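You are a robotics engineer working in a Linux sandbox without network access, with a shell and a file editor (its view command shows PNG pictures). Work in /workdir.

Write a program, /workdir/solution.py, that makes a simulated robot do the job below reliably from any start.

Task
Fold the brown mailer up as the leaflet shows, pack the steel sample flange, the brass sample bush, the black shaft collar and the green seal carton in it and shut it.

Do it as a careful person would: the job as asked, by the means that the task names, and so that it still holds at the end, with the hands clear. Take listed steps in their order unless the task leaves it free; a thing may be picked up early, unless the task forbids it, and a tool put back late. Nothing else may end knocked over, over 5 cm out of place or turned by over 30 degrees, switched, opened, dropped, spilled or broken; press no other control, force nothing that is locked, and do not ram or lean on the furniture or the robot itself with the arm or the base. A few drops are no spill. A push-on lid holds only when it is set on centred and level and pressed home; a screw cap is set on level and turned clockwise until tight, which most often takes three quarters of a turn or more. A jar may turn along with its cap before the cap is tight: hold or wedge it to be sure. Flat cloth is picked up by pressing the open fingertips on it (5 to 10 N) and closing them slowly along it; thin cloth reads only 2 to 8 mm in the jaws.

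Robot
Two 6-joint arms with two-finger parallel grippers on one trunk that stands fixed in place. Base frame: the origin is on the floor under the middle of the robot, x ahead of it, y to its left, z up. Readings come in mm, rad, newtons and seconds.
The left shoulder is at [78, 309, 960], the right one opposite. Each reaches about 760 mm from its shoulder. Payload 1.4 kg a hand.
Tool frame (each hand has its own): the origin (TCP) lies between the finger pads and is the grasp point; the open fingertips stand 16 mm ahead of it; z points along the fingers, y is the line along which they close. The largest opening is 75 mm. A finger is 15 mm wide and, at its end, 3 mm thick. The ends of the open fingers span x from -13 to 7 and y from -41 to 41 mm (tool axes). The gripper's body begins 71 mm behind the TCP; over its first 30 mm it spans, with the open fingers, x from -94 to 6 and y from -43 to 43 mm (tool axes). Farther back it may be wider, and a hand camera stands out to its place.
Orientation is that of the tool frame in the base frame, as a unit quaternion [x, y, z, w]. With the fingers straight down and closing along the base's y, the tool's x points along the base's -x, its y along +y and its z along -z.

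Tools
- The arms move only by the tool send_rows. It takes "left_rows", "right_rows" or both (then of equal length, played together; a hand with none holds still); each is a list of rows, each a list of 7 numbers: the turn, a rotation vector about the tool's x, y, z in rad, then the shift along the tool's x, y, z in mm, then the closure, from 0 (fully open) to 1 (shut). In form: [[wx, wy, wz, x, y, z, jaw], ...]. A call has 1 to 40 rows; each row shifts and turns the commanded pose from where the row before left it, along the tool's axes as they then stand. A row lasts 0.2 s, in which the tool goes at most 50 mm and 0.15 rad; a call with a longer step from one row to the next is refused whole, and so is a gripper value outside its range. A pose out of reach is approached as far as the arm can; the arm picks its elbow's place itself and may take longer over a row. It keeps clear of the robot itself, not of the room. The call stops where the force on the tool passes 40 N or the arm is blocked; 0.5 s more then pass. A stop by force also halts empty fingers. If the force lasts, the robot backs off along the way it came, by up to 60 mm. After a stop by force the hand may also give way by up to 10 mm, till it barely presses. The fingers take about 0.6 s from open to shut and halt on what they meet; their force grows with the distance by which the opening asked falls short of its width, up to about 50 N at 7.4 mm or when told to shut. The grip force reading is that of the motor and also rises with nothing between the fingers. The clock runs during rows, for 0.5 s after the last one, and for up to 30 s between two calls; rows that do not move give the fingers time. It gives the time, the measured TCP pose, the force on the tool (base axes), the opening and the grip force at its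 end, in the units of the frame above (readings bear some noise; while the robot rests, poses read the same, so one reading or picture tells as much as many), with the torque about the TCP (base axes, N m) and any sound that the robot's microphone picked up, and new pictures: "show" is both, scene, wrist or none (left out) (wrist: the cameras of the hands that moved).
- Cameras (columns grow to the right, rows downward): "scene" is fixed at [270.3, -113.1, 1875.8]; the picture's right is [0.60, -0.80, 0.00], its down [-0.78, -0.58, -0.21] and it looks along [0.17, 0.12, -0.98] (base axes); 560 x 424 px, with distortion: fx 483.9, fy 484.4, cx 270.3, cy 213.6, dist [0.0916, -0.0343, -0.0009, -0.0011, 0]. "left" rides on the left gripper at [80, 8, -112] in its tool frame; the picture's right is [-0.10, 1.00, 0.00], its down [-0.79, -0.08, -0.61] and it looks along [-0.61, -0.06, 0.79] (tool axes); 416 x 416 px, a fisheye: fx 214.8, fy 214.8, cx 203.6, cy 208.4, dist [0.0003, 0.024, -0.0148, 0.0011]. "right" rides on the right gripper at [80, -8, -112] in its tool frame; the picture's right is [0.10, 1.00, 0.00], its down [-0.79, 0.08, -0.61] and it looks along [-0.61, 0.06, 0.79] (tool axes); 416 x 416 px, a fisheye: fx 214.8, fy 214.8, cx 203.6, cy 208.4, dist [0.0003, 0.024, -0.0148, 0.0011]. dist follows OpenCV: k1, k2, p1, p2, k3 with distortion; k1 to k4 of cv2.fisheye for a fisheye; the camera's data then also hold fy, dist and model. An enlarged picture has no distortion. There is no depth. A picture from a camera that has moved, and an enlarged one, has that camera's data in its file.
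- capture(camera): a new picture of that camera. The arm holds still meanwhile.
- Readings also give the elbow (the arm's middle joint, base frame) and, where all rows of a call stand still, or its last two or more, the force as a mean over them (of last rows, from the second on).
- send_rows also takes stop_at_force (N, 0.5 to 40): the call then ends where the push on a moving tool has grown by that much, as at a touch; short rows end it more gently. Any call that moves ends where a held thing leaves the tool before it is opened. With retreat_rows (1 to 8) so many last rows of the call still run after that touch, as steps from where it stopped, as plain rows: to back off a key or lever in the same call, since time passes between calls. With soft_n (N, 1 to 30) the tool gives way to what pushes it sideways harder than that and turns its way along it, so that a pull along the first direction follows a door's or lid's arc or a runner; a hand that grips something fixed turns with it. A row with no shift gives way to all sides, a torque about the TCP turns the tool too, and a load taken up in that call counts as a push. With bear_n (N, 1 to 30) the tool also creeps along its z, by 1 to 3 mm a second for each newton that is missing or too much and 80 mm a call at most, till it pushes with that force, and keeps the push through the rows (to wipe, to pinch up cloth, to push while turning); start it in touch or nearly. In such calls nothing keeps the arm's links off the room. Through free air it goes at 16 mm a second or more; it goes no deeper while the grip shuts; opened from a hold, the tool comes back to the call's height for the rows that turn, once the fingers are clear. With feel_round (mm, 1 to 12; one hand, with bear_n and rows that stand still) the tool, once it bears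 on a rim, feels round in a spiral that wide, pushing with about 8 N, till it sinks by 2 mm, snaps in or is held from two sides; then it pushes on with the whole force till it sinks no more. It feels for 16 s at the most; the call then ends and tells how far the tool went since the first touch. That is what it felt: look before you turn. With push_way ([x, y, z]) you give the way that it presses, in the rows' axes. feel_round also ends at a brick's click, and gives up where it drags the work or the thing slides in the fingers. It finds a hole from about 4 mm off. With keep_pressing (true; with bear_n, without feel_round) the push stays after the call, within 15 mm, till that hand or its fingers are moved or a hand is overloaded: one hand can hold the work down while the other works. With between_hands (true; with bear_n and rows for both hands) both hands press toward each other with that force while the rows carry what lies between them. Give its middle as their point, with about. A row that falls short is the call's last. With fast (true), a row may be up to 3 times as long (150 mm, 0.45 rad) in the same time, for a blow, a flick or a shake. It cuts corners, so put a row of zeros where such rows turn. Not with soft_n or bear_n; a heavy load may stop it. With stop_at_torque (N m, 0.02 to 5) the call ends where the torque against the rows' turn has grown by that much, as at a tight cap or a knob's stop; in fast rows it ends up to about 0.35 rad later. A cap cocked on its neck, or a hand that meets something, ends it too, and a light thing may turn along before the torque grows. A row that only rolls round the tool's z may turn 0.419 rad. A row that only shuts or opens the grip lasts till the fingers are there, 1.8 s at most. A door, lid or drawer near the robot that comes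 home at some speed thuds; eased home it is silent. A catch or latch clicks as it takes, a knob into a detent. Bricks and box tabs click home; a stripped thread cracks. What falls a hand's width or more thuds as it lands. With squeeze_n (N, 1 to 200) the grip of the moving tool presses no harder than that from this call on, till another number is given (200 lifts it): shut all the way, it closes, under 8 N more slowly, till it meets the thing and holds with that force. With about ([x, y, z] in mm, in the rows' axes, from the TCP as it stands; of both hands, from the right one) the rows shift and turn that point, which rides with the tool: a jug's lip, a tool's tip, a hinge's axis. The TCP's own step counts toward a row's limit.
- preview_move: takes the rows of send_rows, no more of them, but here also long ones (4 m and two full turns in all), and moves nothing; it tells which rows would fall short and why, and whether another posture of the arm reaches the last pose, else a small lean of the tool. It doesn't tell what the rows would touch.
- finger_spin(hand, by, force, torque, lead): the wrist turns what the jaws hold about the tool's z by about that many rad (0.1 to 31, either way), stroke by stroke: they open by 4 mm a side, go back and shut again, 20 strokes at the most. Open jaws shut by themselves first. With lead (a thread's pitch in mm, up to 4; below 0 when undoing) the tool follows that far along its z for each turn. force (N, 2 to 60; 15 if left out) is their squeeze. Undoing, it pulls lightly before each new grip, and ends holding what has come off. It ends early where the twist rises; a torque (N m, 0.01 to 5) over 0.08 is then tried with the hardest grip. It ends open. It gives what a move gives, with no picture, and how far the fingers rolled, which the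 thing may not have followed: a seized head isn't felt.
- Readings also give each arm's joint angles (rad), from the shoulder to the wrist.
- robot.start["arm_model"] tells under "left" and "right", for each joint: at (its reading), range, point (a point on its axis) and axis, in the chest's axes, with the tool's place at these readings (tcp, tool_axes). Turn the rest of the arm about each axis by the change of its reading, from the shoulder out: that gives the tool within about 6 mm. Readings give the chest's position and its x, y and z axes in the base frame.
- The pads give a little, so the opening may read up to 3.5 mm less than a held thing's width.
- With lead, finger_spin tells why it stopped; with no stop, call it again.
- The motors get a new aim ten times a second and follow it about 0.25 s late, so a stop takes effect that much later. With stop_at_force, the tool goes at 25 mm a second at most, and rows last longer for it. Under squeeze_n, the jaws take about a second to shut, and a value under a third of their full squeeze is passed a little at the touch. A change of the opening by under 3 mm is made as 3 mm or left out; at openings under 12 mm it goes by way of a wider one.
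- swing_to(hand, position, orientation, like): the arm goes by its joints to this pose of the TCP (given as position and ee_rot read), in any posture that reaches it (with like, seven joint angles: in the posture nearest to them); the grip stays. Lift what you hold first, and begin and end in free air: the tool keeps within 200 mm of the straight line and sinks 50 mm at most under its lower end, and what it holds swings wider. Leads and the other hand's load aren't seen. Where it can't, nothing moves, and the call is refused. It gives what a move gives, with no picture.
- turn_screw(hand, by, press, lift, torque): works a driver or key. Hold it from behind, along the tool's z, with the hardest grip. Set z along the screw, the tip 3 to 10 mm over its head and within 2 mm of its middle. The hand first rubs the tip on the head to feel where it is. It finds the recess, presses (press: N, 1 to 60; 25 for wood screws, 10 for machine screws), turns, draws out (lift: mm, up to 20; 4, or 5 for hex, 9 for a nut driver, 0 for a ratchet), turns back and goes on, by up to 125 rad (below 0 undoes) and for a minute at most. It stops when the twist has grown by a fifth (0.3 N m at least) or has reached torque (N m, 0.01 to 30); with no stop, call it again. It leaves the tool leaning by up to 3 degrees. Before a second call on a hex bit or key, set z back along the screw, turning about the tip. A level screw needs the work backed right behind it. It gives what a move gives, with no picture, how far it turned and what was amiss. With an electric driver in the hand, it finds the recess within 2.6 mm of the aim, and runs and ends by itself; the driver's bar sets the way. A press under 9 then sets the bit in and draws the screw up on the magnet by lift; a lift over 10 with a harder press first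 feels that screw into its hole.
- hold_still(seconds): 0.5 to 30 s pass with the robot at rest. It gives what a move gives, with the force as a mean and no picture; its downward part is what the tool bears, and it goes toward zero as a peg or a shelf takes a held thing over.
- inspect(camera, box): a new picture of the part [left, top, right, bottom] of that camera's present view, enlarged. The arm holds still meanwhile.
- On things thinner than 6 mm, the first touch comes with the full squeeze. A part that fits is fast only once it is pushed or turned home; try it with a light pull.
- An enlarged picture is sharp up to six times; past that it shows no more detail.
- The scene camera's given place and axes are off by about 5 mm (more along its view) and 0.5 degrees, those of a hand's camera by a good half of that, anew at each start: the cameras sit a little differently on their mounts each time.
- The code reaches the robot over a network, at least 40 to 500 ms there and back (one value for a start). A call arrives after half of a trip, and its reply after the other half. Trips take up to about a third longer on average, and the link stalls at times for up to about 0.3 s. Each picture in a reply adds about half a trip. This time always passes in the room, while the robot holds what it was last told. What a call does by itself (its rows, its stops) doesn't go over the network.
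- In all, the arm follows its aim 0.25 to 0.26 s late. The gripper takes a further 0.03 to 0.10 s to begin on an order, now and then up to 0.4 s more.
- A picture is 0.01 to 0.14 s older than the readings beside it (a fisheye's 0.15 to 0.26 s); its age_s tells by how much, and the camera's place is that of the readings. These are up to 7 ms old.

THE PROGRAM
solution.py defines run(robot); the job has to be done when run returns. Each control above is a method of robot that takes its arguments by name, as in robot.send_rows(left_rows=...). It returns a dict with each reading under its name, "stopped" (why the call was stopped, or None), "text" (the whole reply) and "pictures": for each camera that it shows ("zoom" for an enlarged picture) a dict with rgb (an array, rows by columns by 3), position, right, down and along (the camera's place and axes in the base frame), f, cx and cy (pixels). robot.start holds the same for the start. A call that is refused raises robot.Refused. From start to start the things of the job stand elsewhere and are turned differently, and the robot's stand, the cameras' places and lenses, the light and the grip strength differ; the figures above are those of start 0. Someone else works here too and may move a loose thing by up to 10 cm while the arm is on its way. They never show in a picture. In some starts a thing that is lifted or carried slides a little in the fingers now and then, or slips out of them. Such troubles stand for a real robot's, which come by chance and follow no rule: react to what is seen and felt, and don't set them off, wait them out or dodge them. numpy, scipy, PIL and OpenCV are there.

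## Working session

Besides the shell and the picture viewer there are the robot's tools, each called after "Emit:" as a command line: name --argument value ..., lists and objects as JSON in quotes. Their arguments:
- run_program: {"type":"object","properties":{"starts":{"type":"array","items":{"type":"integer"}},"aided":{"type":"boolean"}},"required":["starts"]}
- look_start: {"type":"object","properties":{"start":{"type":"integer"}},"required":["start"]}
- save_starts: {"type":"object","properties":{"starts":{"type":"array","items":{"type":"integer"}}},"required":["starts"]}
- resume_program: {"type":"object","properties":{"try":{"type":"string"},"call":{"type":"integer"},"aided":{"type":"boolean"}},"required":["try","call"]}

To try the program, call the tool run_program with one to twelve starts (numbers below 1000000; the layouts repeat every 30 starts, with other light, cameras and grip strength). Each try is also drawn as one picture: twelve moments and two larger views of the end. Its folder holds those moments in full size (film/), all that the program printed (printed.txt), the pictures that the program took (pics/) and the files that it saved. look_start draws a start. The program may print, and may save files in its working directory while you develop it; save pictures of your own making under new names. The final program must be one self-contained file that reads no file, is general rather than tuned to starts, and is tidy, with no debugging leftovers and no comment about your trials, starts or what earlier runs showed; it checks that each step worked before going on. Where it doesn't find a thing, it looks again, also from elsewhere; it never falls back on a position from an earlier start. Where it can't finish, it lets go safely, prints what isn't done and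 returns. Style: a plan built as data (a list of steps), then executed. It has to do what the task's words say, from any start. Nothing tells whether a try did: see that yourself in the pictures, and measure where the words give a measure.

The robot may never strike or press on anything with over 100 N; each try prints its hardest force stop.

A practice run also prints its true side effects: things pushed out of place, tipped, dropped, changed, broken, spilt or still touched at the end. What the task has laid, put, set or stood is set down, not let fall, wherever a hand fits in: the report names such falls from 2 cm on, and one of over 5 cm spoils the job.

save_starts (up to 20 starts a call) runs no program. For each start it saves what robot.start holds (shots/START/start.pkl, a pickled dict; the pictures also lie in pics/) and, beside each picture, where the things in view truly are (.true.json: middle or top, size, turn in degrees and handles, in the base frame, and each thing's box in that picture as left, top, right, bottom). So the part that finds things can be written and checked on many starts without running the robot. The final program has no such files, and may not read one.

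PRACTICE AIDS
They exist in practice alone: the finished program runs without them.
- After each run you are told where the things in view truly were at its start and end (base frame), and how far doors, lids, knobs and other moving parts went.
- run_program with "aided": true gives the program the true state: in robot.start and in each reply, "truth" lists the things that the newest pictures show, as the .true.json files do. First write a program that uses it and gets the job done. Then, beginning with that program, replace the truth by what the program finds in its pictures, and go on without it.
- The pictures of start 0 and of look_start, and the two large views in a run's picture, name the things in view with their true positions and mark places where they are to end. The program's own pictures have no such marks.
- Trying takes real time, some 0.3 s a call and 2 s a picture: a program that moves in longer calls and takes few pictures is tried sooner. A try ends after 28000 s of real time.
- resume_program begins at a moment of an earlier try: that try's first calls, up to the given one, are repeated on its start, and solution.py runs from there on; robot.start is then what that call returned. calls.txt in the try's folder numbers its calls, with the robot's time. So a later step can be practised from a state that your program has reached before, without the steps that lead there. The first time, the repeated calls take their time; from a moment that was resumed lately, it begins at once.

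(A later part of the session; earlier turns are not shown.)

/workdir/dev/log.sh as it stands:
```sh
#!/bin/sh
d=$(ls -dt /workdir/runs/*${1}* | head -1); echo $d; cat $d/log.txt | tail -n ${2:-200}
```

```bash
cd /workdir && sh dev/log.sh 070 && sed -n 18,125p src/d_job.py
```

```text
/workdir/runs/070_start37
resumed at 632.6 633.4 step 14
== c286 t633 14 roll and lock the right side
c287 L -52,-53,34 e1,2,1 F1,2,0 op24 rfe=94 fw=85 ro=90 lfe=94 lo=42 rbe=97 bw=68 lbe=93 @403,7,-91,0
c288 L -71,-57,119 e0,0,3 F1,-0,-1 op24
c289 L -71,-57,131 e-0,0,1 F0,0,-1 op24
c290 ro=42
   look c292 err -2,-0,-0.1 rfe 84(94) lfe 84(94) bw 68(68) rbe 83(97)
c294 L -71,96,108 e-1,0,0 F-0,-0,1 op50
c295 L -70,93,111 e-0,-2,4 F-1,-2,1 op2 lid=6 lw=-2 @413,6,-93,1
c296 L -72,58,111 e-2,2,-4 F-1,3,13 op2 lid=-4
   look c298 err -4,-1,0.6 rfe 84(94) lfe 84(94) bw 93(68) lid -4(-4) rbe 83(97)
   look c300 err -4,-1,0.6 rfe 84(94) lfe 85(94) bw 93(68) rbe 83(97) ro 45(42)
c301 R 228,-15,123 e3,1,-2 F1,-1,0
c302 R 176,-17,62 e1,-1,0 F1,-1,1
c303 R 131,-17,93 e-3,-1,4 F1,-2,-1 ro=69 @411,6,-93,1
c304 R 82,-18,94 e3,-2,-2 F4,-3,2 ro=91 rt=14 ri=12 rw=-4 lw=1
c305 R 66,-19,80 e4,-3,-3 F1,-0,4 rt=48 ri=15 @409,7,-94,1
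c306 R 56,-17,57 e1,-1,-0 F0,0,3 op70 rt=70 ri=37 rw=-2
c307 R 60,-19,42 e2,-3,-4 F-1,-0,3 op62 rt=87 ri=41
c308 R 61,-18,41 e3,-2,-5 F-0,0,0 op45 rfe=89 ro=88
c309 R 98,-14,16 e-1,-1,-0 F1,-2,2 op32 rt=95 ri=55 rbe=90
c310 R 83,-14,19 e3,-1,-1 F3,-2,1 op28 ri=62
c311 R 91,-13,18 e1,0,-2 F-5,3,-2 op12 rt=68 ri=109
c312 R 92,-14,19 e2,-1,-1 F0,0,-1 op9
c313 R 93,-12,19 e1,1,-0 F-3,2,-1 op9 rt=71
       89.9 70.9 109.2 84.8 68.1 89.5 89.5
c314 R 91,-19,18 e-1,-6,-2 F8,-4,12 op10 ro=90 rt=76 ri=105 @407,9,-95,1
       90.5 75.7 104.6 84.8 68.1 90.0 89.9
c315 R 91,-17,18 e-1,2,0 F-1,1,-2 op10
       90.4 76.2 104.1 84.8 68.1 90.0 89.9
   !! heard: click
c316 R 90,-20,5 e-1,-1,-4 F-1,1,7 op10 fw=88 rt=83 ri=97
       90.3 83.1 97.3 87.9 68.1 89.8 89.8
c317 R 91,-18,6 e1,3,1 F-2,1,0 op9
       89.9 83.1 97.3 88.3 68.1 89.5 89.5
c318 R 92,-19,5 e2,2,0 F-0,1,-2 op20
       89.6 82.6 96.6 88.4 68.1 89.5 89.5
c319 R 90,-16,75 e0,0,-1 F0,-1,-1 op20
       89.6 82.6 96.6 88.4 68.1 89.5 89.5
c320 R 88,-14,66 e-1,2,-3 F1,0,0
       89.6 82.6 96.6 88.4 68.1 89.5 89.5
c321 R 91,-19,58 e2,-3,-3 F1,0,18 rt=95 ri=84
       89.6 94.8 84.5 88.4 68.1 89.5 89.5
c322 R 95,-15,77 e5,1,-1 F1,-0,-1 op22
       89.5 94.8 84.5 88.4 68.1 89.5 89.5
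c323 R 93,-11,20 e2,2,-0 F-1,-1,1 op22
       89.5 94.8 84.5 88.4 68.1 89.5 89.5
c324 R 91,-11,19 e1,2,-1 F-1,-0,2 op9 @408,8,-94,0
       89.9 94.7 85.8 88.5 68.1 89.5 89.5
c325 R 92,-13,17 e1,-2,-2 F-1,-2,11 op9
       89.9 94.7 85.8 88.5 68.1 89.5 89.5
c326 L -74,49,111 e-2,1,0 F0,-0,0 op24
c327 bw=91
   look c331 err 1,-1,-0.3 lfe 85(94) rt 82(95) ri 98(86)
== c331 t710 15 roll and lock the left side
c332 L -225,-17,124 e-0,-1,-1 F-1,0,-0
c333 L -176,-19,60 e-1,-3,-2 F-1,0,1
c334 L -131,-15,92 e3,1,2 F-0,2,0 lt=3 lo=69
c335 L -79,-16,95 e1,-0,-1 F-3,-3,2 li=13 lt=16 lo=90
c336 L -63,-15,82 e-2,1,-0 F-0,2,3 lt=45
c337 L -53,-17,55 e2,-1,-2 F-0,1,1 op70 lt=89
c338 L -56,-17,46 e2,-1,-1 F1,-0,3 op62 li=16 lt=98
c339 L -59,-17,44 e-1,-1,-3 F-1,-0,1 op45 li=22
c340 L -96,-13,20 e1,-1,1 F-1,-0,1 op32 li=46 lfe=91
c341 L -84,-13,19 e-3,-0,-1 F-2,-2,1 op27 li=61 lbe=90
c342 L -89,-13,20 e1,0,0 F5,2,-0 op12 li=108 lt=70
c343 L -90,-13,21 e-0,0,1 F-2,-2,-0 op10
c344 L -89,-13,21 e1,-0,0 F1,0,-3 op9
       89.9 70.5 109.6 88.5 91.1 89.5 89.5
c345 L -90,-15,20 e0,-3,-1 F-8,-4,10 op10 li=104 lt=77
       90.5 76.7 103.6 88.5 91.1 90.0 89.9
   !! heard: click
c346 L -89,-14,20 e0,2,-0 F0,1,-0 op10 li=101 lt=79
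       90.4 79.4 100.9 88.5 91.1 90.0 89.9
c347 L -89,-16,11 e1,-0,-0 F1,0,12 op10
       90.4 80.2 100.1 88.5 91.1 90.0 89.9
c348 L -89,-14,12 e-0,1,1 F1,2,-1 op9
       89.7 80.3 100.1 88.5 91.1 89.5 89.5
c349 L -89,-14,12 e-0,1,1 F1,1,-1 op20
       89.6 80.3 98.9 88.5 91.1 89.5 89.5
c350 L -89,-16,76 e-1,-0,0 F-0,-1,-2 op20
       89.6 80.3 98.9 88.5 91.1 89.5 89.5
c351 L -87,-15,71 e-0,1,2 F0,0,1
       89.6 80.3 98.9 88.5 91.1 89.5 89.5
c352 L -89,-21,58 e-2,-5,-3 F-0,-2,24 li=84 lt=95
       89.8 94.9 84.4 88.5 91.1 89.5 89.5
c353 L -88,-18,77 e0,-2,-1 F1,-1,-1 op22 @407,7,-92,0
       89.5 94.9 84.4 88.5 91.1 89.5 89.5
c354 L -90,-15,19 e-1,-2,-1 F0,-0,1 op22
       89.5 94.9 84.4 88.5 91.1 89.5 89.5
c355 L -90,-15,19 e-0,-2,-1 F1,-0,2 op9
       90.0 94.2 86.3 88.5 91.1 89.5 89.5
c356 L -90,-16,17 e-0,-2,-2 F-1,-1,14 op9
       90.0 94.2 86.3 88.5 91.1 89.5 89.5
c357 R 92,-5,17 e2,1,-1 F-0,-0,1 op30
c358 R 91,-40,95 e-0,0,0 F2,-1,-1 op30
c359 R 89,-37,132 e-2,2,2 F0,-1,-1 op30
   look c362 err -2,-1,0.7 lt 82(94) li 98(86) rt 80(93) ri 98(86)
== c362 t770 16 stop

class Job:
    """The hands, and what is known of the mailer and the samples."""

    def __init__(self, robot):
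        self.robot, self.hands = robot, Hands(robot)
        self.arm, self.go, self.swing = self.hands.arm, self.hands.go, self.hands.swing
        self.box, self.folds, self.samples, self.packed = None, {}, {}, set()
        self.holds, self.grip, self.locked = {1: None, -1: None}, None, set()

    def look(self, doubtful={}, slip=10):
        """Measures the mailer's place and creases. Doubtful creases are given with the angles they should have."""
        cams, folds = [self.hands.picture(s) for s in SIDE], {**self.folds, **doubtful}
        fit = fit_mailer(cams, self.box, folds, doubtful, slip)
        elsewhere = better_place(cams, fit.box, folds)
        if elsewhere:
            other = fit_mailer(cams, elsewhere, folds, doubtful, 10)
            fit = max(fit, other, key=lambda f: f.edges)
        if fit.edges < 50:
            raise Trouble('the mailer is not seen where it should be')
        self.box, self.folds = fit.box, fit.folds
        return fit.cams

    def need(self, name, least):
        if self.folds.get(name, 0) < least:
            raise Trouble('the %s panel stands at %.0f degrees only' % (name, self.folds.get(name, 0)))

    def brace(self, s, push):
        """The aim with which a holding hand bears a level push on the mailer."""
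        return Aim(force=self.arm[s].steady - push * (1, 1, 0), at=self.arm[s].aim.at)

    def sweep(self, s, path, chunk, step=12, brace=0., settle=1):
        """Pushes card along a path, pushing more or less by the lag that is read after each chunk of it."""
        arm, extra = self.arm[s], 0
        chunks = [path[i:i + chunk] for i in range(0, len(path), chunk)]
        for i, part in enumerate(chunks + [path[-1:]] * settle):
            paths = {s: []}
            for aim, way, newtons, other in (Push(*push) for push in part):
                force = way * max(newtons + extra, 0)
                paths[s].append(Aim(aim.p + .3 * force, aim.R, aim.opening, aim.force + force, aim.at))
                if other or brace:
                    paths.setdefault(-s, []).append(other or self.brace(-s, brace * (aim.force + force)))
            self.go(paths, step)
            if norm(arm.lag()) > 24:
                raise Trouble('the card does not give way as it should')
            lag = arm.lag() @ way
            extra += np.clip(.7 * lag / arm.give(way), -3, 3)
            if i >= len(chunks) - 1 and lag < 2.5:
                break

    def let_go(self, s):
        """Eases off, opens a little and draws the hand back along its fingers."""
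        arm = self.arm[s]
        at, opening = arm.aim.at, min(75, arm.opening + 22)
        self.go({s: [Aim(arm.place(), at=at), Aim(opening=opening, at=at)]}, hold=2, squeeze_n=200)
        self.go({s: Aim(arm.aim.p - arm.aim.R[:, 2] * 75 + Z * 10, at=at)})
        self.holds[s] = None

    def stand_back(self, *sides):
        """Lifts the hands and takes them to where their cameras see the mailer."""
        self.go({s: Aim(vec(*self.arm[s].aim.p[:2], max(self.arm[s].aim.p[2], TABLE + 130)), at=self.arm[s].aim.at)
                 for s in sides}, 45)
        self.swing({s: view(s) for s in sides})

    def free_hands(self):
        for s in SIDE:
            if self.arm[s].place(TIP)[2] < TABLE + 150:
                self.let_go(s)
        self.stand_back(1, -1)


# ---------------------------------------------------------------- getting ready

def search_blank(job, cams):
    fit = fit_outline(cams, find_blank(cams), {}, (20, 5), {}, (2, .3), (9, 5, 3))
    if fit.edges < 100:
        raise Trouble('the blank is not found')
    job.box = fit.box


def see_blank(job):
    """Finds the blank with the scene camera or, failing that, with the right hand's."""
    try:
        search_blank(job, [with_colours(job.robot.capture(camera='scene')['pictures']['scene'])])
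    except Trouble:
        job.swing({1: view(1)})
        search_blank(job, [job.hands.picture(1)])
        job.swing({1: aside(1)})


def find_mailer(job):
    job.go({s: Aim(arm.aim.p + Z * max(0, TABLE + 200 - arm.aim.p[2])) for s, arm in job.arm.items()})
    job.swing({s: aside(s) for s in SIDE})
    see_blank(job)


def hand_points(arm, q):
    """The outermost points of a hand and its wrist."""
    p, R, joints, _ = arm.nominal(q)
    return np.vstack([p + vec((90, 0, -112), (-94, 0, -60), (0, 45, 16), (0, -45, 16), (-44, 0, -166)) @ R.T, joints[3]])


def in_free_air(arm, postures):
    points = np.vstack([hand_points(arm, q) for q in postures])
    return points[:, 2].min() > TABLE + 65 and 215 < points[:, 0].min() and points[:, 0].max() < 600


def telling_postures(job, s, count):
```

```bash
cd /workdir && cat src/b_vision.py
```

```text
# ---------------------------------------------------------------- seeing

def project(cam, points):
    d = vec(points) - cam['position']
    x, y, z = d @ cam['right'], d @ cam['down'], d @ cam['along']
    if cam.get('model') == 'fisheye':
        r = np.hypot(x, y) + 1e-9
        t = np.minimum(np.arctan2(r, z), 1.6)
        gain = t * np.polyval([*cam['dist'][::-1], 1], t * t) / r
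        x, y = x * gain, y * gain
    else:
        x, y = x / np.maximum(z, 1), y / np.maximum(z, 1)
        if cam.get('model') == 'radial':
            k1, k2, p1, p2, _ = cam['dist']
            r2 = np.minimum(x * x + y * y, 2)
            gain = 1 + k1 * r2 + k2 * r2 * r2
            x, y = x * gain + 2 * p1 * x * y + p2 * (r2 + 2 * x * x), y * gain + p1 * (r2 + 2 * y * y) + 2 * p2 * x * y
    return np.stack([x * cam['f'] + cam['cx'], y * cam.get('fy', cam['f']) + cam['cy']], -1)


def moved_camera(cam, shift, R):
    turned = {k: R @ cam[k] for k in ('right', 'down', 'along', 'axes') if k in cam}
    return {**cam, **turned, 'position': cam['position'] + shift}


def blurred(picture):
    return cv2.GaussianBlur(picture['rgb'].astype(np.float32), (0, 0), .7) + 6


def colour_gains(picture):
    """Gains that undo a camera's colour cast, from a picture that shows both the card and the far bluer table."""
    rgb = blurred(picture)
    bright = rgb[rgb.max(2) > 110]
    warmth = np.log(bright[:, 0] / bright[:, 2])
    level = max(np.arange(-.1, .8, .02), key=lambda w: np.mean(abs(warmth - w) < .06) * np.mean(abs(warmth - w + .79) < .08))
    card = bright[abs(warmth - level) < .06]
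    return np.exp((.11, 0, -.31)) / np.median(card / card[:, [1]], 0) if len(card) else np.ones(3)


def with_colours(picture, gains=None):
    """The picture, rid of its colour cast, with maps of what is card (+1) and what is table (-1)."""
    gains = colour_gains(picture) if gains is None else gains
    rgb = blurred(picture) * gains.astype(np.float32)
    warmth = np.log(rgb[..., 0] / rgb[..., 2])
    card = (warmth > .2) & (rgb[..., 0] > 45)
    table = (warmth < -.3) & (rgb[..., 2] > 60) | (warmth < .02) & (rgb[..., 2] > 115)
    cam = {k: vec(v) if k in ('position', 'right', 'down', 'along') else v for k, v in picture.items()}
    return {**cam, 'gains': gains, 'smooth': rgb, 'red less blue': rgb[..., 0] - rgb[..., 2],
            'sign': card.astype(np.float32) - table}


def edge_samples(outline):
    """A ring of points round a panel, and points with tangents along its plain edges."""
    ring, points, tangents = [], [], []
    for a, b in zip(outline, np.roll(outline, -1, 0)):
        n = max(1, int(norm(b - a) / 5))
        ring += [a + (b - a) * t for t in np.arange(5) / 5]
        points += [a + (b - a) * (i + .5) / n for i in range(n)]
        tangents += [unit(b - a)] * n
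    ring, points, tangents = [np.c_[x, np.zeros(len(x))] for x in (ring, points, tangents)]
    u, v = np.abs(points[:, 0]), points[:, 1]
    notch, tab = (u < 14) & (v < -108), (u > 212) & (np.abs(v) < 13)
    return ring, points[~notch & ~tab], tangents[~notch & ~tab]


EDGES = {name: edge_samples(panel.outline) for name, panel in PANELS.items()}


def card_mask(cam, box, folds, scale=1):
    """The pixels that the mailer covers."""
    mask = np.zeros(np.multiply(cam['rgb'].shape[:2], scale), np.uint8)
    for name, (R, t) in folded(folds).items():
        faces = [project(cam, box.point((EDGES[name][0] + z * Z) @ R.T + t)) for z in (0, 3)]
        a, b = [np.round(((np.clip(f, -3000, 3000) + .5) * scale - .5) * 8).astype(np.int32) for f in faces]
        for polygon in (a, b, *np.stack([a, np.roll(a, 1, 0), np.roll(b, 1, 0), b], 1)):
            cv2.fillPoly(mask, [polygon], 1, shift=3)
    return mask


def agreement(cam, box, folds):
    """Brown less blue pixels under the mailer: greatest where the model is right."""
    return float(cam['sign'][card_mask(cam, box, folds) > 0].sum())


def silhouette(cam, box, folds):
    """Panel, point of the blank, pixel and outward normal along the mailer's outline in the picture."""
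    mask, rows = card_mask(cam, box, folds, 3), []
    for name, (R, t) in folded(folds).items():
        for z in (0, 3):
            points = EDGES[name][1] + z * Z
            pixel = project(cam, box.point(points @ R.T + t))
            along = project(cam, box.point((points + EDGES[name][2]) @ R.T + t)) - pixel
            normal = along[:, ::-1] * (1, -1) / (np.linalg.norm(along, axis=1, keepdims=True) + 1e-9)
            rows += [(np.full(len(points), name, 'U16'), points, pixel, s * normal) for s in (1, -1)]
    names, points, pixel, normal = [np.concatenate(x) for x in zip(*rows)]

    def covered(d):
        return map_coordinates(mask, ((pixel + normal * d + .5) * 3 - .5).T[::-1], order=0, cval=2)
    keep = (covered(.7) == 0) & (covered(3) == 0) & (covered(-.7) == 1)
    return names[keep], points[keep], pixel[keep], normal[keep]


def find_edges(cam, pixel, normal, reach):
    """How far along each normal the nearest step from card to table lies; infinite where there is none."""
    t = np.arange(-reach - 3, reach + 3.1, .5)
    where = (pixel[:, None] + normal[:, None] * t[:, None]).transpose(2, 0, 1)[::-1]
    sign, level = [map_coordinates(cam[k], where, order=1) for k in ('sign', 'red less blue')]
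    middle = (level[:, :-11] + level[:, 11:]) / 2
    a, b = level[:, 5:-6] - middle, level[:, 6:-5] - middle
    step = (sign[:, :-11] > .5) & (sign[:, 11:] < -.5) & (a > 0) & (b <= 0)
    s = np.where(step, t[5:-6] + .5 * a / np.maximum(a - b, 1e-6), np.inf)
    return s[np.arange(len(s)), np.abs(s).argmin(1)]


Fit = namedtuple('Fit', 'cams box folds change cover edges')


def fit_outline(cams, box, folds, box_spread, fold_spread, cam_spread, reaches):
    """Adjusts the mailer's place, its creases and the cameras, each within its spread, to the outline seen."""
    names = list(fold_spread)
    first = 3 + len(names)
    loads = [1 + cam.get('load', 0) / 8 for cam in cams]
    spread = np.r_[box_spread[0], box_spread, list(fold_spread.values()), np.outer(loads, np.repeat(cam_spread, 3)).ravel()]
    x = np.zeros(len(spread))

    def model(x):
        views = [moved_camera(c, e[:3], turn_by(np.radians(e[3:]))) for c, e in zip(cams, x[first:].reshape(-1, 6))]
        bent = {n: folds.get(n, 0) + d for n, d in zip(names, x[3:])}
        return views, Frame(box.o[:2] + x[:2], box.yaw + x[2]), {**folds, **bent}

    def misses(x):
        views, place, bent = model(x)
        placed, out = folded(bent), []
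        for cam, (groups, points, goal, normal) in zip(views, seen):
            where = np.zeros_like(points)
            for name, group in groups.items():
                where[group] = points[group] @ placed[name][0].T + placed[name][1]
            out.append(((project(cam, place.point(where)) - goal) * normal).sum(1))
        return np.concatenate(out)

    for reach in reaches:
        views, place, bent = model(x)
        seen = []
        for cam in views:
            panel, points, pixel, normal = silhouette(cam, place, bent)
            s = find_edges(cam, pixel, normal, reach)
            ok = np.isfinite(s)
            seen.append(({n: panel[ok] == n for n in set(panel[ok])}, points[ok],
                         pixel[ok] + normal[ok] * s[ok, None], normal[ok]))
        miss = misses(x)
        slope = np.stack([(misses(x + .05 * e) - miss) / .05 for e in np.eye(len(x))], 1)
        d = np.zeros(len(x))
        for _ in range(6):
            weight = .25 / ((reach / 5) ** 2 + (miss + slope @ d) ** 2)
            info = slope.T @ (slope * weight[:, None]) + np.diag(spread ** -2.)
            d = -np.linalg.solve(info, slope.T @ (weight * miss) + x / spread ** 2)
        x += d
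    return Fit(*model(x), x, np.linalg.inv(info), int((np.abs(misses(x)) < 1).sum()))


def fit_mailer(cams, box, folds, doubtful, slip):
    """Fits the mailer's place and creases, first searching widely for the angles of the doubtful ones."""
    spread = {name: 12 if name in doubtful else 4 for name in folds}
    fit = fit_outline(cams, box, folds, (slip, slip / 3), spread, (1, .2), (slip + 6, slip, 5))
    box, folds = fit.box, fit.folds
    for name in doubtful:
        angles = folds[name] + np.arange(-100, 61, 10)
        folds[name] = max(angles[angles > -15], key=lambda a: sum(
            agreement(cam, box, {**folds, name: a}) for cam in fit.cams) - 2 * abs(a - folds[name]))
    return fit_outline(cams, box, folds, (5, 2), spread, (1, .2), (9, 5, 3, 3))


def aimed_at_blank(cam, box):
    """The camera turned so that the flat blank falls roughly where the picture has it."""
    mask = card_mask(cam, box, {}).astype(np.float32)
    pattern = 2 * mask - cv2.dilate(mask, np.ones((15, 15)))
    score = cv2.matchTemplate(np.pad(cam['sign'], 45), pattern, cv2.TM_CCORR)
    dx, dy = np.subtract(cv2.minMaxLoc(score)[3], 45) / cam['f']
    return moved_camera(cam, 0, turn_by(cam['right'] * dy - cam['down'] * dx))


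def find_blank(cams):
    """Searches the whole table for the flat blank."""
    cell = 4
    xs, ys = np.meshgrid(np.arange(-40, 920, cell), np.arange(-560, 560, cell))
    ground = np.stack([xs, ys, np.full(xs.shape, TABLE + 3)], -1)
    plan = sum(cv2.remap(c['sign'], project(c, ground).astype(np.float32), None, cv2.INTER_LINEAR) for c in cams)
    best = (-np.inf,)
    for yaw in range(-180, 180, 4):
        mask = np.zeros((141, 141), np.float32)
        for panel in PANELS.values():
            cv2.fillPoly(mask, [np.round(panel.outline @ rot(Z, yaw)[:2, :2].T / cell + 70).astype(np.int32)], 1)
        score = cv2.matchTemplate(plan, 2 * mask - cv2.dilate(mask, np.ones((11, 11))), cv2.TM_CCORR)
        _, top, _, (i, j) = cv2.minMaxLoc(score)
        best = max(best, (top, xs[j + 70, i + 70], ys[j + 70, i + 70], yaw))
    return Frame(best[1:3], best[3])


def better_place(cams, box, folds):
    """A place within 14 cm where the mailer, so folded, would cover clearly more brown and less blue; or None."""
    points = np.vstack([(.85 * EDGES[name][0][::2] + .15 * EDGES[name][0].mean(0)) @ R.T + t
                        for name, (R, t) in folded(folds).items()])
    shifts = vec([(x, y, 0) for x in range(-140, 141, 10) for y in range(-140, 141, 10)])
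    options = []
    for turn in range(-32, 33, 8):
        where = Frame(box.o, box.yaw + turn).point(points) + shifts[:, None]
        score = np.mean([cv2.remap(c['sign'], project(c, where).astype(np.float32), None, cv2.INTER_NEAREST)
                         for c in cams], (0, 2))
        options += [Frame(box.o + shifts[i], box.yaw + turn) for i in score.argsort()[-4:]]
    covered = [sum(agreement(cam, place, folds) for cam in cams) for place in options + [box]]
    return options[int(np.argmax(covered[:-1]))] if max(covered) > 1.1 * covered[-1] + 100 else None


def ring(radius, z):
    return [(radius * cosd(a), radius * sind(a), z) for a in range(0, 360, 15)]


FLANGE, BUSH, COLLAR, CARTON = 'steel sample flange', 'brass sample bush', 'black shaft collar', 'green seal carton'
Sample = namedtuple('Sample', 'radius grip_width grip_height shape')
SAMPLES = {FLANGE: Sample(24, 30, 13, vec(ring(24, 5) + ring(14, 19))),
           BUSH: Sample(17, 34, 13.5, vec(ring(17, 0) + ring(17, 20))),
           COLLAR: Sample(20, 40, 12.5, vec(ring(20, 0) + ring(20, 18))),
           CARTON: Sample(32, 56, 13, vec([(u, v, z) for u in (-28, 28) for v in (-19, 19) for z in (0, 19)]))}


def ground_point(cam, pixel, z):
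    """The point at height z that a pixel shows."""
    p = vec(*cam['position'][:2], z) + cam['along'] * (1, 1, 0) * 100
    for _ in range(12):
        here = project(cam, p)
        step = np.linalg.lstsq((project(cam, p + np.eye(3)[:2]) - here).T, pixel - here, rcond=None)[0]
        p[:2] += step * min(1, 150 / (norm(step) + 1e-9))
    return p


def name_by_colour(colours, table):
    hue = np.log(colours[:, [0, 2]] / colours[:, [1]])
    if np.mean((hue[:, 0] < -.25) & (hue[:, 1] < -.18)) > .1:
        return CARTON
    if np.mean((hue[:, 0] > -.05) & (hue[:, 1] < -.55)) > .25:
        return BUSH
    return COLLAR if np.percentile(colours[:, 1], 75) < .7 * table[1] else FLANGE


def rim_of(points):
    """Evenly spread places round the convex hull of some pixels, as weights of those pixels, and the outward normals."""
    corners = np.eye(len(points))[cv2.convexHull(points.astype(np.float32), returnPoints=False)[:, 0]]
    sides = np.roll(corners, -1, 0) - corners
    length = np.linalg.norm(sides @ points, axis=1) + 1e-9
    along = (np.arange(48) + .5) / 48 * length.sum()
    i = np.searchsorted(np.cumsum(length), along)
    way = sides[i] / length[i, None]
    return corners[i] + way * (along - np.cumsum(length)[i] + length[i])[:, None], (way @ points)[:, ::-1] * (1, -1)


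def colour_steps(cam, pixel, normal, reach):
    """How far along each normal a thing's colour gives way to its ground's, and whether it clearly does."""
    t = np.arange(-reach - 1, reach + 1.1, .25)
    where = (pixel[:, None] + normal[:, None] * t[:, None]).transpose(2, 0, 1)[::-1]
    colour = np.stack([map_coordinates(cam['smooth'][..., k], where, order=1) for k in range(3)], -1)
    odd = np.minimum(np.linalg.norm(colour - colour[:, -1:], axis=2), 110)
    step = odd[:, :-8] - odd[:, 8:]
    return t[4:-4][step.argmax(1)], step.max(1) > 14


def fit_sample(cam, name, place, blob):
    """Slides a sample's shape onto a blob, then onto the edges. Gives its place and the share of its rim that fits."""
    x = vec(*place.o[:2], place.yaw)

    def pixels(x):
        return project(cam, Frame(x[:2], x[2]).point(SAMPLES[name].shape))
    for reach in (24, 15, 9, 6, 3, 2, 2):
        here = pixels(x)
        if reach < 6:
            rim, normal = rim_of(here)
            ahead, seen = colour_steps(cam, rim @ here, normal, reach)
        else:
            normal = vec(ring(1, 0))[:, :2]
            rim = np.eye(len(here))[(here @ normal.T).argmax(0)]
            ahead, seen = (blob @ normal.T).max(0) - (here @ normal.T).max(0), True
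        slope = np.stack([(rim @ (pixels(x + .3 * e) - here) * normal).sum(1) / .3 for e in np.eye(3)], 1)
        slope, d = np.c_[slope, np.ones(len(slope))], np.zeros(4)
        for _ in range(5):
            weight = seen / (1 + ((ahead - slope @ d) / (reach / 3)) ** 2)
            info = slope.T @ (slope * weight[:, None]) + np.diag([.02, .02, .002, 5])
            d = np.linalg.solve(info, slope.T @ (weight * ahead))
        x += np.clip(d[:3], -25, 25) * (1, 1, name == CARTON)
    return Frame(x[:2], wrap(2 * x[2]) / 2), float(np.mean(seen & (np.abs(ahead - slope @ d) < 1.2)))


def find_samples(cam):
    """The samples that a hand's picture shows, by name: place, and share of the rim that fits."""
    rgb, card, found = cam['smooth'], cam['sign'] > 0, {}
    ahead = rgb[:190][cam['sign'][:190] < 0]
    if len(ahead) < 500:
        return found
    table = np.median(ahead, 0)
    blue = (np.ptp(np.log(rgb / table), axis=2) < .2) & (rgb[..., 2] > .5 * table[2])
    weight = cv2.blur(blue.astype(np.float32), (61, 61))[..., None] + 1e-3
    shade = np.log(rgb * weight / (cv2.blur(rgb * blue[..., None], (61, 61)) + 1e-3 * table))
    other = (np.ptp(shade, axis=2) > .22) | (shade[..., 2] < -.6) | (shade[..., 0] > .3)
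    if card.sum() > 5000:
        hue = np.log(rgb[..., [0, 2]] / rgb[..., [1]])
        other &= np.linalg.norm(hue - np.median(hue[card], 0), axis=2) > .17
    disc = cv2.getStructuringElement(cv2.MORPH_ELLIPSE, (5, 5))
    solid = cv2.morphologyEx(other.astype(np.uint8), cv2.MORPH_OPEN, disc)
    for contour in cv2.findContours(solid, cv2.RETR_LIST, cv2.CHAIN_APPROX_NONE)[0]:
        if not 40 < -cv2.contourArea(contour, True) < 9000:
            continue
        inside = cv2.fillConvexPoly(np.zeros_like(solid), cv2.convexHull(contour), 1)
        around = cv2.dilate(inside, np.ones((9, 9))) > cv2.dilate(inside, np.ones((3, 3)))
        centre = ground_point(cam, (contour[:, 0].min(0) + contour[:, 0].max(0)) / 2, TABLE + 10)
        in_range = 240 < centre[0] < 850 and abs(centre[1]) < 620 and norm(centre - cam['position']) < 480
        if not in_range or np.mean((~other | card)[around]) < .6:
            continue
        name = name_by_colour(rgb[inside > 0], table)
        for yaw in range(0, 180, 45) if name == CARTON else (0,):
            place, fits = fit_sample(cam, name, Frame(centre, yaw), contour[:, 0])
            if fits > found.get(name, (None, .62))[1]:
                found[name] = place, fits
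    return found
```

```bash
cd /workdir && cat src/f_pack.py src/g_shut.py
```

```text
# ---------------------------------------------------------------- the samples

# The hand that takes a sample, its place in the mailer, and the lean with which the hand fits between wall and lid.
Slot = namedtuple('Slot', 'side u v lean')
SLOTS = {FLANGE: Slot(-1, -38, -16, 25), BUSH: Slot(-1, -23, 30, 49),
         COLLAR: Slot(1, 28, 29, 49), CARTON: Slot(1, 22, -19, 23)}
PAD, ANY_LEAN, CARTON_WIDTH = vec(0, 0, 11), (10, 20, 30, 40, 47), 38
Grip = namedtuple('Grip', 'bearing lean width')


def leaning(bearing, lean):
    """Tool axes with the camera at that bearing, and the fingers leaning away from it."""
    return rot(Z, bearing) @ rot(Y, lean) @ axes(-Z, X)


def lookouts(s):
    return [aside(s)] + [Aim(vec(x, -s * y, TABLE + 235), WORLD.hand(lean, 0, 180), 75) for x, y, lean in (
        (480, 230, 40), (340, 300, 12), (470, 480, 35), (470, 90, 40))] + [view(s)]


def is_inside(job, name):
    """Whether a sample was last seen, or last held, within the walls of the folded mailer."""
    return job.locked and name in job.samples and (np.abs(job.box.local(job.samples[name].o)[:2]) < (85, 50)).all()


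def find_sample(job, name):
    """Looks for a sample from one place after another, and notes its neighbour too."""
    s = SLOTS[name].side
    for aim in lookouts(s):
        job.swing({s: aim})
        found = find_samples(job.hands.picture(s))
        job.samples.update({n: place for n, (place, _) in found.items() if SLOTS[n].side == s and n not in job.packed})
        if name in found:
            return
    if not is_inside(job, name):
        raise Trouble('the %s is not found' % name)


def room_round(job, name, q, width):
    """How far the open hand stays, in that posture, from the other samples, the mailer, the robot and the leaflet."""
    arm, half = job.arm[SLOTS[name].side], min(41, width / 2 + 17)
    hand = vec([(x, side * y, z) for side in (1, -1) for x, y, z in (
        (6, half, 16), (-6, half, 16), (-23, half + 3, -5), (8, half + 3, -10), (-42, 44, -26), (-92, 44, -50),
        (-92, 44, -95), (12, 44, -55), (92, 20, -100), (-44, 40, -190))])
    p, R, _ = arm.true(q)
    wrist = p + R @ (-44, 0, -166)
    motor = wrist + 120 * unit(arm.nominal(q)[2][4] + arm.flaws[6:9] - wrist)
    points = np.vstack([p + hand @ R.T, motor])
    gaps = [points[:, 0].min() - 195, max(620, p[0] + 45) - (points[:, 0] - .2 * (points[:, 2] - TABLE)).max()]
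    for other, place in job.samples.items():
        if other != name and other not in job.packed:
            u, v, z = place.local(points).T
            gaps.append(np.maximum(np.hypot(u, v) - SAMPLES[other].radius, z - 22).min())
    if job.folds.get('back', 0) > 45:
        gaps.append((np.abs(job.box.local(points)) - (135, 60, 215)).max(1).min())
    return min(gaps)


def choose_grip(job, name, to_pack):
    """The grip with which the hand best reaches a sample, or None. For packing it must also suit the sample's slot."""
    s, place, sample = SLOTS[name].side, job.samples[name], SAMPLES[name]
    arm, p, options = job.arm[s], place.point(0, 0, sample.grip_height), []
    for lean in [SLOTS[name].lean] if to_pack else ANY_LEAN:
        for turn in range(90, 450, 15 if name != CARTON else 180 if to_pack else 90):
            width = CARTON_WIDTH if name == CARTON and turn % 180 == 0 else sample.grip_width
            R, swing = leaning(place.yaw + turn, lean), s * wrap(place.yaw + turn - 180)
            if -85 < swing < 140:
                q, miss, tilt = map(vec, zip(*[arm.solve(p + Z * up, R, PAD) for up in (0, 80)]))
                slack, room = arm.slack(q), room_round(job, name, q[0], width)
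                if (miss + tilt).max() < 1 and slack > .14 and room > 0:
                    merit = min(room, 20) + 30 * min(slack, .4) - abs(swing - 15) / 20 - abs(lean - 25) / 10 + width / 2
                    options.append((merit, Grip(180 + s * swing, lean, width)))
    return max(options)[1] if options else None


def lower(job, s, p, above, short=8, **options):
    """Takes the pads down to p by way of p + above, making good the lag that is read on the way."""
    arm = job.arm[s]
    for stages, step in (([above], 15), ([Z * 7, Z * 0], 9)):
        lag = .8 * np.clip(arm.lag(), -8, 8)
        job.go({s: [Aim(p + lag + stage, at=PAD) for stage in stages]}, step, hold=1, **options)
    if arm.place()[2] > p[2] + short:
        job.go({s: Aim(p + above + Z * 55, at=PAD)}, **options)
        raise Trouble('something is under the hand')
    if arm.place()[2] > p[2] + 6:
        job.go({s: Aim(arm.place(), at=PAD)}, **options)


def is_held(job, name):
    """Whether a sample is in the fingers. One that has left them is taken to lie below the hand."""
    s = SLOTS[name].side
    held = abs(job.arm[s].opening + 1 - job.grip.width) < 5
    if job.holds[s] == name and not held:
        job.samples[name] = Frame(job.arm[s].place(PAD), 0)
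    job.holds[s] = name if held else None
    return held


def check_grip(job, name):
    if not is_held(job, name):
        raise Trouble('the %s is not in the fingers' % name)


def grasp(job, name, p):
    """Comes down on a sample and grips it. The flange is first centred, then gripped with the tips on its foot."""
    s, raised = SLOTS[name].side, 6 * (name == FLANGE)
    lower(job, s, p + Z * raised, Z * (26 - raised))
    if raised:
        job.go({s: Aim(opening=0, at=PAD)}, hold=4, squeeze_n=12)
        check_grip(job, name)
        job.go({s: Aim(opening=job.grip.width + 5, at=PAD)}, hold=2, squeeze_n=200)
        job.go({s: Aim(job.arm[s].aim.p - Z * (raised + 2), force=-Z * 3, at=PAD)}, 4, hold=1)
    job.go({s: Aim(opening=0, force=job.arm[s].aim.force, at=PAD)}, hold=6, squeeze_n=14 if name == CARTON else 30)
    check_grip(job, name)
    job.go({s: Aim(job.arm[s].aim.p + Z * 35, at=PAD)}, 15, carrying=True)


def pick(job, name, to_pack):
    """Takes a sample from the table, after a last look from just above it."""
    s, height = SLOTS[name].side, SAMPLES[name].grip_height
    for _ in range(4):
        grip, place = choose_grip(job, name, to_pack), job.samples[name]
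        if grip is None:
            raise Trouble('the %s cannot be reached' % name)
        opening = min(75, grip.width + 26)
        job.swing({s: Aim(place.point(0, 0, height + 75), leaning(grip.bearing, grip.lean), opening, at=PAD)})
        found = find_samples(job.hands.picture(s))
        if name not in found:
            find_sample(job, name)
            continue
        seen = job.samples[name] = found[name][0]
        turn = wrap(2 * (seen.yaw - place.yaw)) / 2 * (name == CARTON)
        if norm(seen.o - place.o) < 15 and abs(turn) < 12:
            job.go({s: Aim(seen.point(0, 0, 60), leaning(grip.bearing + turn, grip.lean), at=PAD)})
            job.grip = grip
            return grasp(job, name, seen.point(0, 0, height))
    raise Trouble('the %s does not keep its place' % name)


def set_down(job, name, p, above=Z * 26, short=12):
    """Stands the held sample there and opens just enough to leave it."""
    s = SLOTS[name].side
    check_grip(job, name)
    lower(job, s, p + Z * (SAMPLES[name].grip_height - 1.5), above, short, carrying=True)
    check_grip(job, name)
    job.go({s: Aim(opening=job.grip.width + 8, at=PAD)}, hold=2, squeeze_n=200)
    job.holds[s] = None


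def put_aside(job, name):
    """Puts the held sample where it is out of the way and easy to reach."""
    s = SLOTS[name].side
    aim, crosswise = job.arm[s].aim, name == CARTON and job.grip.width == CARTON_WIDTH
    R = leaning(180 + s * (50 if crosswise else 25), job.grip.lean)
    others = [place.o for other, place in job.samples.items() if other != name and other not in job.packed]
    spot = max((vec(x, -s * 460, TABLE) for x in (475, 388, 560)),
               key=lambda p: min([85] + [norm(p - o) for o in others]) - 9 * job.arm[s].solve(p + Z * 48, R, PAD)[2])
    job.go({s: Aim(vec(*spot[:2], max(aim.p[2], TABLE + 48)), R, at=PAD)}, 25, carrying=True)
    set_down(job, name, spot)
    job.go({s: Aim(job.arm[s].aim.p + Z * 70, at=PAD)})
    job.samples[name] = Frame(spot, s * 50 if crosswise else 90 + s * 25)


def set_aside(job, name):
    pick(job, name, False)
    put_aside(job, name)


def clear_side(job, s):
    """Moves this side's samples out of reach of the blank and of the hands that will fold it."""
    names = [name for name in SAMPLES if SLOTS[name].side == s]
    outline = job.box.point(np.vstack([edges[0] for edges in EDGES.values()]))
    clear = max(350, (-s * outline[:, 1]).max() + 15)
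    job.swing({-s: aside(-s)}, hold=0)
    for name in names:
        find_sample(job, name)
    for name in sorted(names, key=lambda n: choose_grip(job, n, False) is None):
        if -s * job.samples[name].o[1] < clear + SAMPLES[name].radius:
            set_aside(job, name)


def pack(job, name):
    """Takes a sample over the side wall and stands it in its place, coming from in front of the lid."""
    s, u, v, lean = SLOTS[name]
    job.free_hands()
    job.look({'lid': job.folds['lid']})
    job.swing({-s: view(-s, y=s * 90)}, hold=0)
    find_sample(job, name)
    if is_inside(job, name):
        return job.packed.add(name)
    if choose_grip(job, name, True) is None:
        set_aside(job, name)
    pick(job, name, True)
    job.go({s: Aim(job.box.point(s * 200, -10, 52), leaning(job.box.yaw - 90, lean), at=PAD)}, 25, hold=1, carrying=True)
    job.look({'lid': job.folds['lid']})
    check_grip(job, name)
    box, slant = job.box, job.box.way(0, -max(v, 0) / 3, 25)
    job.go({s: [Aim(box.point(s * 165, -10, 92), leaning(box.yaw - 90, lean), at=PAD),
                Aim(box.point(u, min(v, 10), 92), at=PAD)]}, 25, carrying=True)
    set_down(job, name, box.point(u, v, 3), slant, 24)
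    job.packed.add(name)
    p = job.arm[s].aim.p
    job.go({s: [Aim(p + slant, at=PAD), Aim(p + 2 * slant + Z * 40, at=PAD)]}, 15)
    job.go({s: Aim(box.point(s * 110, -20, 150), at=PAD)})
    job.stand_back(s)

# ---------------------------------------------------------------- wings, flap and lid

# Angles of lid and flap: first the flap is bent past square, then it goes in behind the front wall.
BENDING = ((8, 36), (12, 45), (16, 56), (18, 70), (20, 82), (23, 91), (27, 98), (32, 102), (38, 105), (43, 108),
           (47, 110), (49, 111))
ENTERING = (51, 115), (53, 117), (56, 118), (60, 117), (65, 114), (70, 109)


def crease_wing(job, s):
    """Takes a wing in the fingers and turns it about its crease."""
    name = SIDE[s] + ' wing'

    def grip(wing, lid, back=0., **aim):
        return astride(job.box, name, (s * 114, 166), {**job.folds, name: wing, 'lid': lid}, 50, back, **aim)
    wing, lid = job.folds.get(name, 0), job.folds['lid']
    job.swing({s: grip(wing, lid, 70, opening=45)})
    job.go({s: grip(wing, lid)}, 20)
    pinch(job, s, 'wing')
    job.go({s: [grip(a, -3) for a in np.linspace(wing + 10, 95, 8)]}, 10, hold=2)
    job.go({s: [grip(a, 0) for a in (75, 55)]}, 10)
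    job.let_go(s)
    job.stand_back(s)
    job.look({name: 48, 'lid': 0})
    job.need(name, 30)


def fold_wing(job, s):
    """Pushes a wing round with one finger and pinches it to the lid, so that it springs back to square."""
    name = SIDE[s] + ' wing'
    hold_front(job, -s)
    if job.folds.get(name, 0) < 30:
        crease_wing(job, s)
    box, begin = job.box, job.folds[name]
    R = box.hand(-s * 62, 0, 90 - s * 90)

    def spot(a, opening, off=0., push=0.):
        p, turned = on_panel(name, (s * 112, 146, -np.interp(a, (0, 90, 150), (4, 2, 0)) - off), {**job.folds, name: a})
        way = box.way(turned[:, 2])
        return Aim(box.point(p), R, opening, way * push, finger(R, -box.way(Y), opening)), way
    near = spot(begin, 60, 12)[0]
    job.swing({s: Aim(near.p + box.way(s * 65, 5, 35), R, 60, at=near.at)})
    job.go({s: near}, 20)
    job.sweep(s, [(*spot(a, 60), min(2.4 * (a - begin), crease_moment(90, a)) / 28)
                  for a in np.linspace(begin + 8, 135, 10)], 2, brace=.5)
    job.go({s: [spot(138, 32, push=4)[0], spot(152, 18, push=2)[0], spot(165, 8)[0]], -s: job.brace(-s, Z)}, 4, hold=5)
    job.go({s: [spot(150, 25)[0], spot(130, 45)[0], spot(110, 60)[0], spot(90, 60, 5)[0], spot(88, 60, 60)[0]]}, 12)
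    job.stand_back(s)
    job.look({name: 90, 'lid': job.folds['lid']})
    job.need(name, 84)
    job.folds[name] = 94


def flap_grip(box, lid, flap, back=0., **aim):
    return astride(box, 'flap', (50, 239), {'back': 89, 'lid': lid, 'flap': flap}, 45, back, **aim)


def fold_flap(job):
    """Takes the flap in the fingers and creases it."""
    job.free_hands()
    job.look({'lid': job.folds['lid']})
    box, lid, flap = job.box, job.folds['lid'], job.folds['flap']
    job.swing({1: flap_grip(box, lid, flap, 60, opening=45), -1: view(-1, y=60)})
    job.go({1: flap_grip(box, lid, flap)}, 15)
    pinch(job, 1, 'flap')
    job.go({1: [flap_grip(box, -a / 10, a, force=-Z * 4) for a in np.linspace(flap, 80, 7)[1:]]}, 8, hold=3)
    job.go({1: [flap_grip(box, -2, 60), flap_grip(box, 0, 40)]}, 8)
    job.let_go(1)
    job.stand_back(1)
    job.look({'flap': 38, 'lid': 0})
    job.need('flap', 26)


def lid_press(job, lid, push=0., off=0.):
    """The shut left hand on the lid, near its crease."""
    p, R = on_panel('lid', (-4, 150, -3 - off), {'back': 90, 'lid': lid})
    hand = job.box.hand(42, np.interp(lid, (30, 50), (-24, -20)), 180)
    return Aim(job.box.point(p), hand, 0, job.box.way(R[:, 2]) * push)


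def flap_push(job, rest, touch, lid, flap, bearing=False):
    """The shut right hand bends the flap and steers the lid by it. The left may bear against it on the lid."""
    p, R = on_panel('flap', touch, {'back': 90, 'lid': lid, 'flap': flap})
    lever, R = touch[1] - 209, job.box.R @ R
    press = np.interp(flap, (80, 100), (1, 5)) * np.interp(rest[0], (10, 45), (1, .5))
    press += np.interp(lid, (45, 58, 70), (0, 1, 4))
    push = np.clip(4.3 * (flap - rest[1]), 0, crease_moment(145, flap)) / lever
    spring = crease_moment(164, lid) * np.clip((lid - rest[0]) / (13 + .7 * abs(rest[0])), -.3, 1)
    drag = (spring - 40 * press * bearing - push * (lever + 100 * cosd(flap))) / (100 * sind(flap))
    hand = job.box.hand(-28, np.interp(lid + flap, (60, 170), (10, 30)), 0)
    return Push(Aim(job.box.point(p), hand, 0, R[:, 1] * np.clip(drag, -.7 * push, .7 * push)), R[:, 2], push,
                lid_press(job, lid, press) if bearing else None)


def steer_flap(job, rest, touch, path, bearing=False):
    """Takes lid and flap through these angles and sees where they get to. Gives the point of the flap that is touched."""
    pushes = [flap_push(job, rest, touch, *angles, bearing) for angles in path]
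    job.sweep(1, pushes, 2, 5, settle=0)
    job.look(dict(zip(('lid', 'flap'), path[-1])))
    job.need('flap', path[-1][1] - 16)
    R, t = folded({**job.folds, 'back': 90})['flap']
    return np.clip((job.box.local(pushes[-1].aim.p) - t) @ R, (0, 230, -13), (0, 252, 8))


def bear_on_lid(job):
    lid = job.folds['lid']
    job.go({-1: lid_press(job, lid, off=22)}, 20)
    job.go({-1: lid_press(job, lid, off=2)}, 6)
    job.holds[-1] = 'lid'


def tuck_flap(job):
    """Bends the flap past square while the lid is high, and then lowers it in behind the front wall."""
    job.free_hands()
    job.look({'lid': job.folds['lid'], 'flap': job.folds['flap']})
    rest = job.folds['lid'], job.folds['flap']
    if rest[0] > 50 and rest[1] > 80:
        return
    path = [(max(lid, min(rest[0] + 6, 50)), flap) for lid, flap in BENDING if flap > min(rest[1], 90) + 3]
    alone = max(1, sum(lid + flap < 135 for lid, flap in path))
    touch = vec(0, 247, -2.5)
    far, near = [flap_push(job, rest, touch - Z * off, *rest).aim for off in (35, 8)]
    job.swing({1: Aim(far.p + job.box.way(120, 0, 10), far.R, 0),
               -1: Aim(job.box.point(-150, 30, 150), job.box.hand(42, -10, 180), 0)})
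    job.go({1: far})
    job.go({1: near}, 15)
    touch = steer_flap(job, rest, touch, path[:alone])
    bear_on_lid(job)
    touch = steer_flap(job, rest, touch, path[alone:], True)
    job.sweep(1, [flap_push(job, rest, touch, *angles, True) for angles in ENTERING], 1, 4, settle=0)
    p = job.arm[1].place()
    job.go({-1: lid_press(job, 72, 8), 1: [Aim(p), Aim(p + job.box.way(0, -12, 6))]}, 6)
    job.go({1: Aim(p + job.box.way(90, -20, 70), job.box.hand(-30, 10, 0))}, 15)
    job.look({'lid': 74, 'flap': 100})
    job.need('flap', 82)


def shut_lid(job):
    """Presses the lid home and sees that it stays."""
    if job.holds[-1] != 'lid':
        job.swing({-1: lid_press(job, job.folds['lid'], off=70)})
        bear_on_lid(job)
    job.go({-1: [lid_press(job, a, n) for a, n in ((77, 11), (84, 13), (91, 16))]}, 4, hold=10)
    job.go({-1: [Aim(job.arm[-1].place(), force=-Z * 2), lid_press(job, 88, off=40)]}, 8)
    job.holds[-1] = None
    job.stand_back(1, -1)
    job.look({'lid': 88, 'flap': 90})
    job.need('lid', 78)
```

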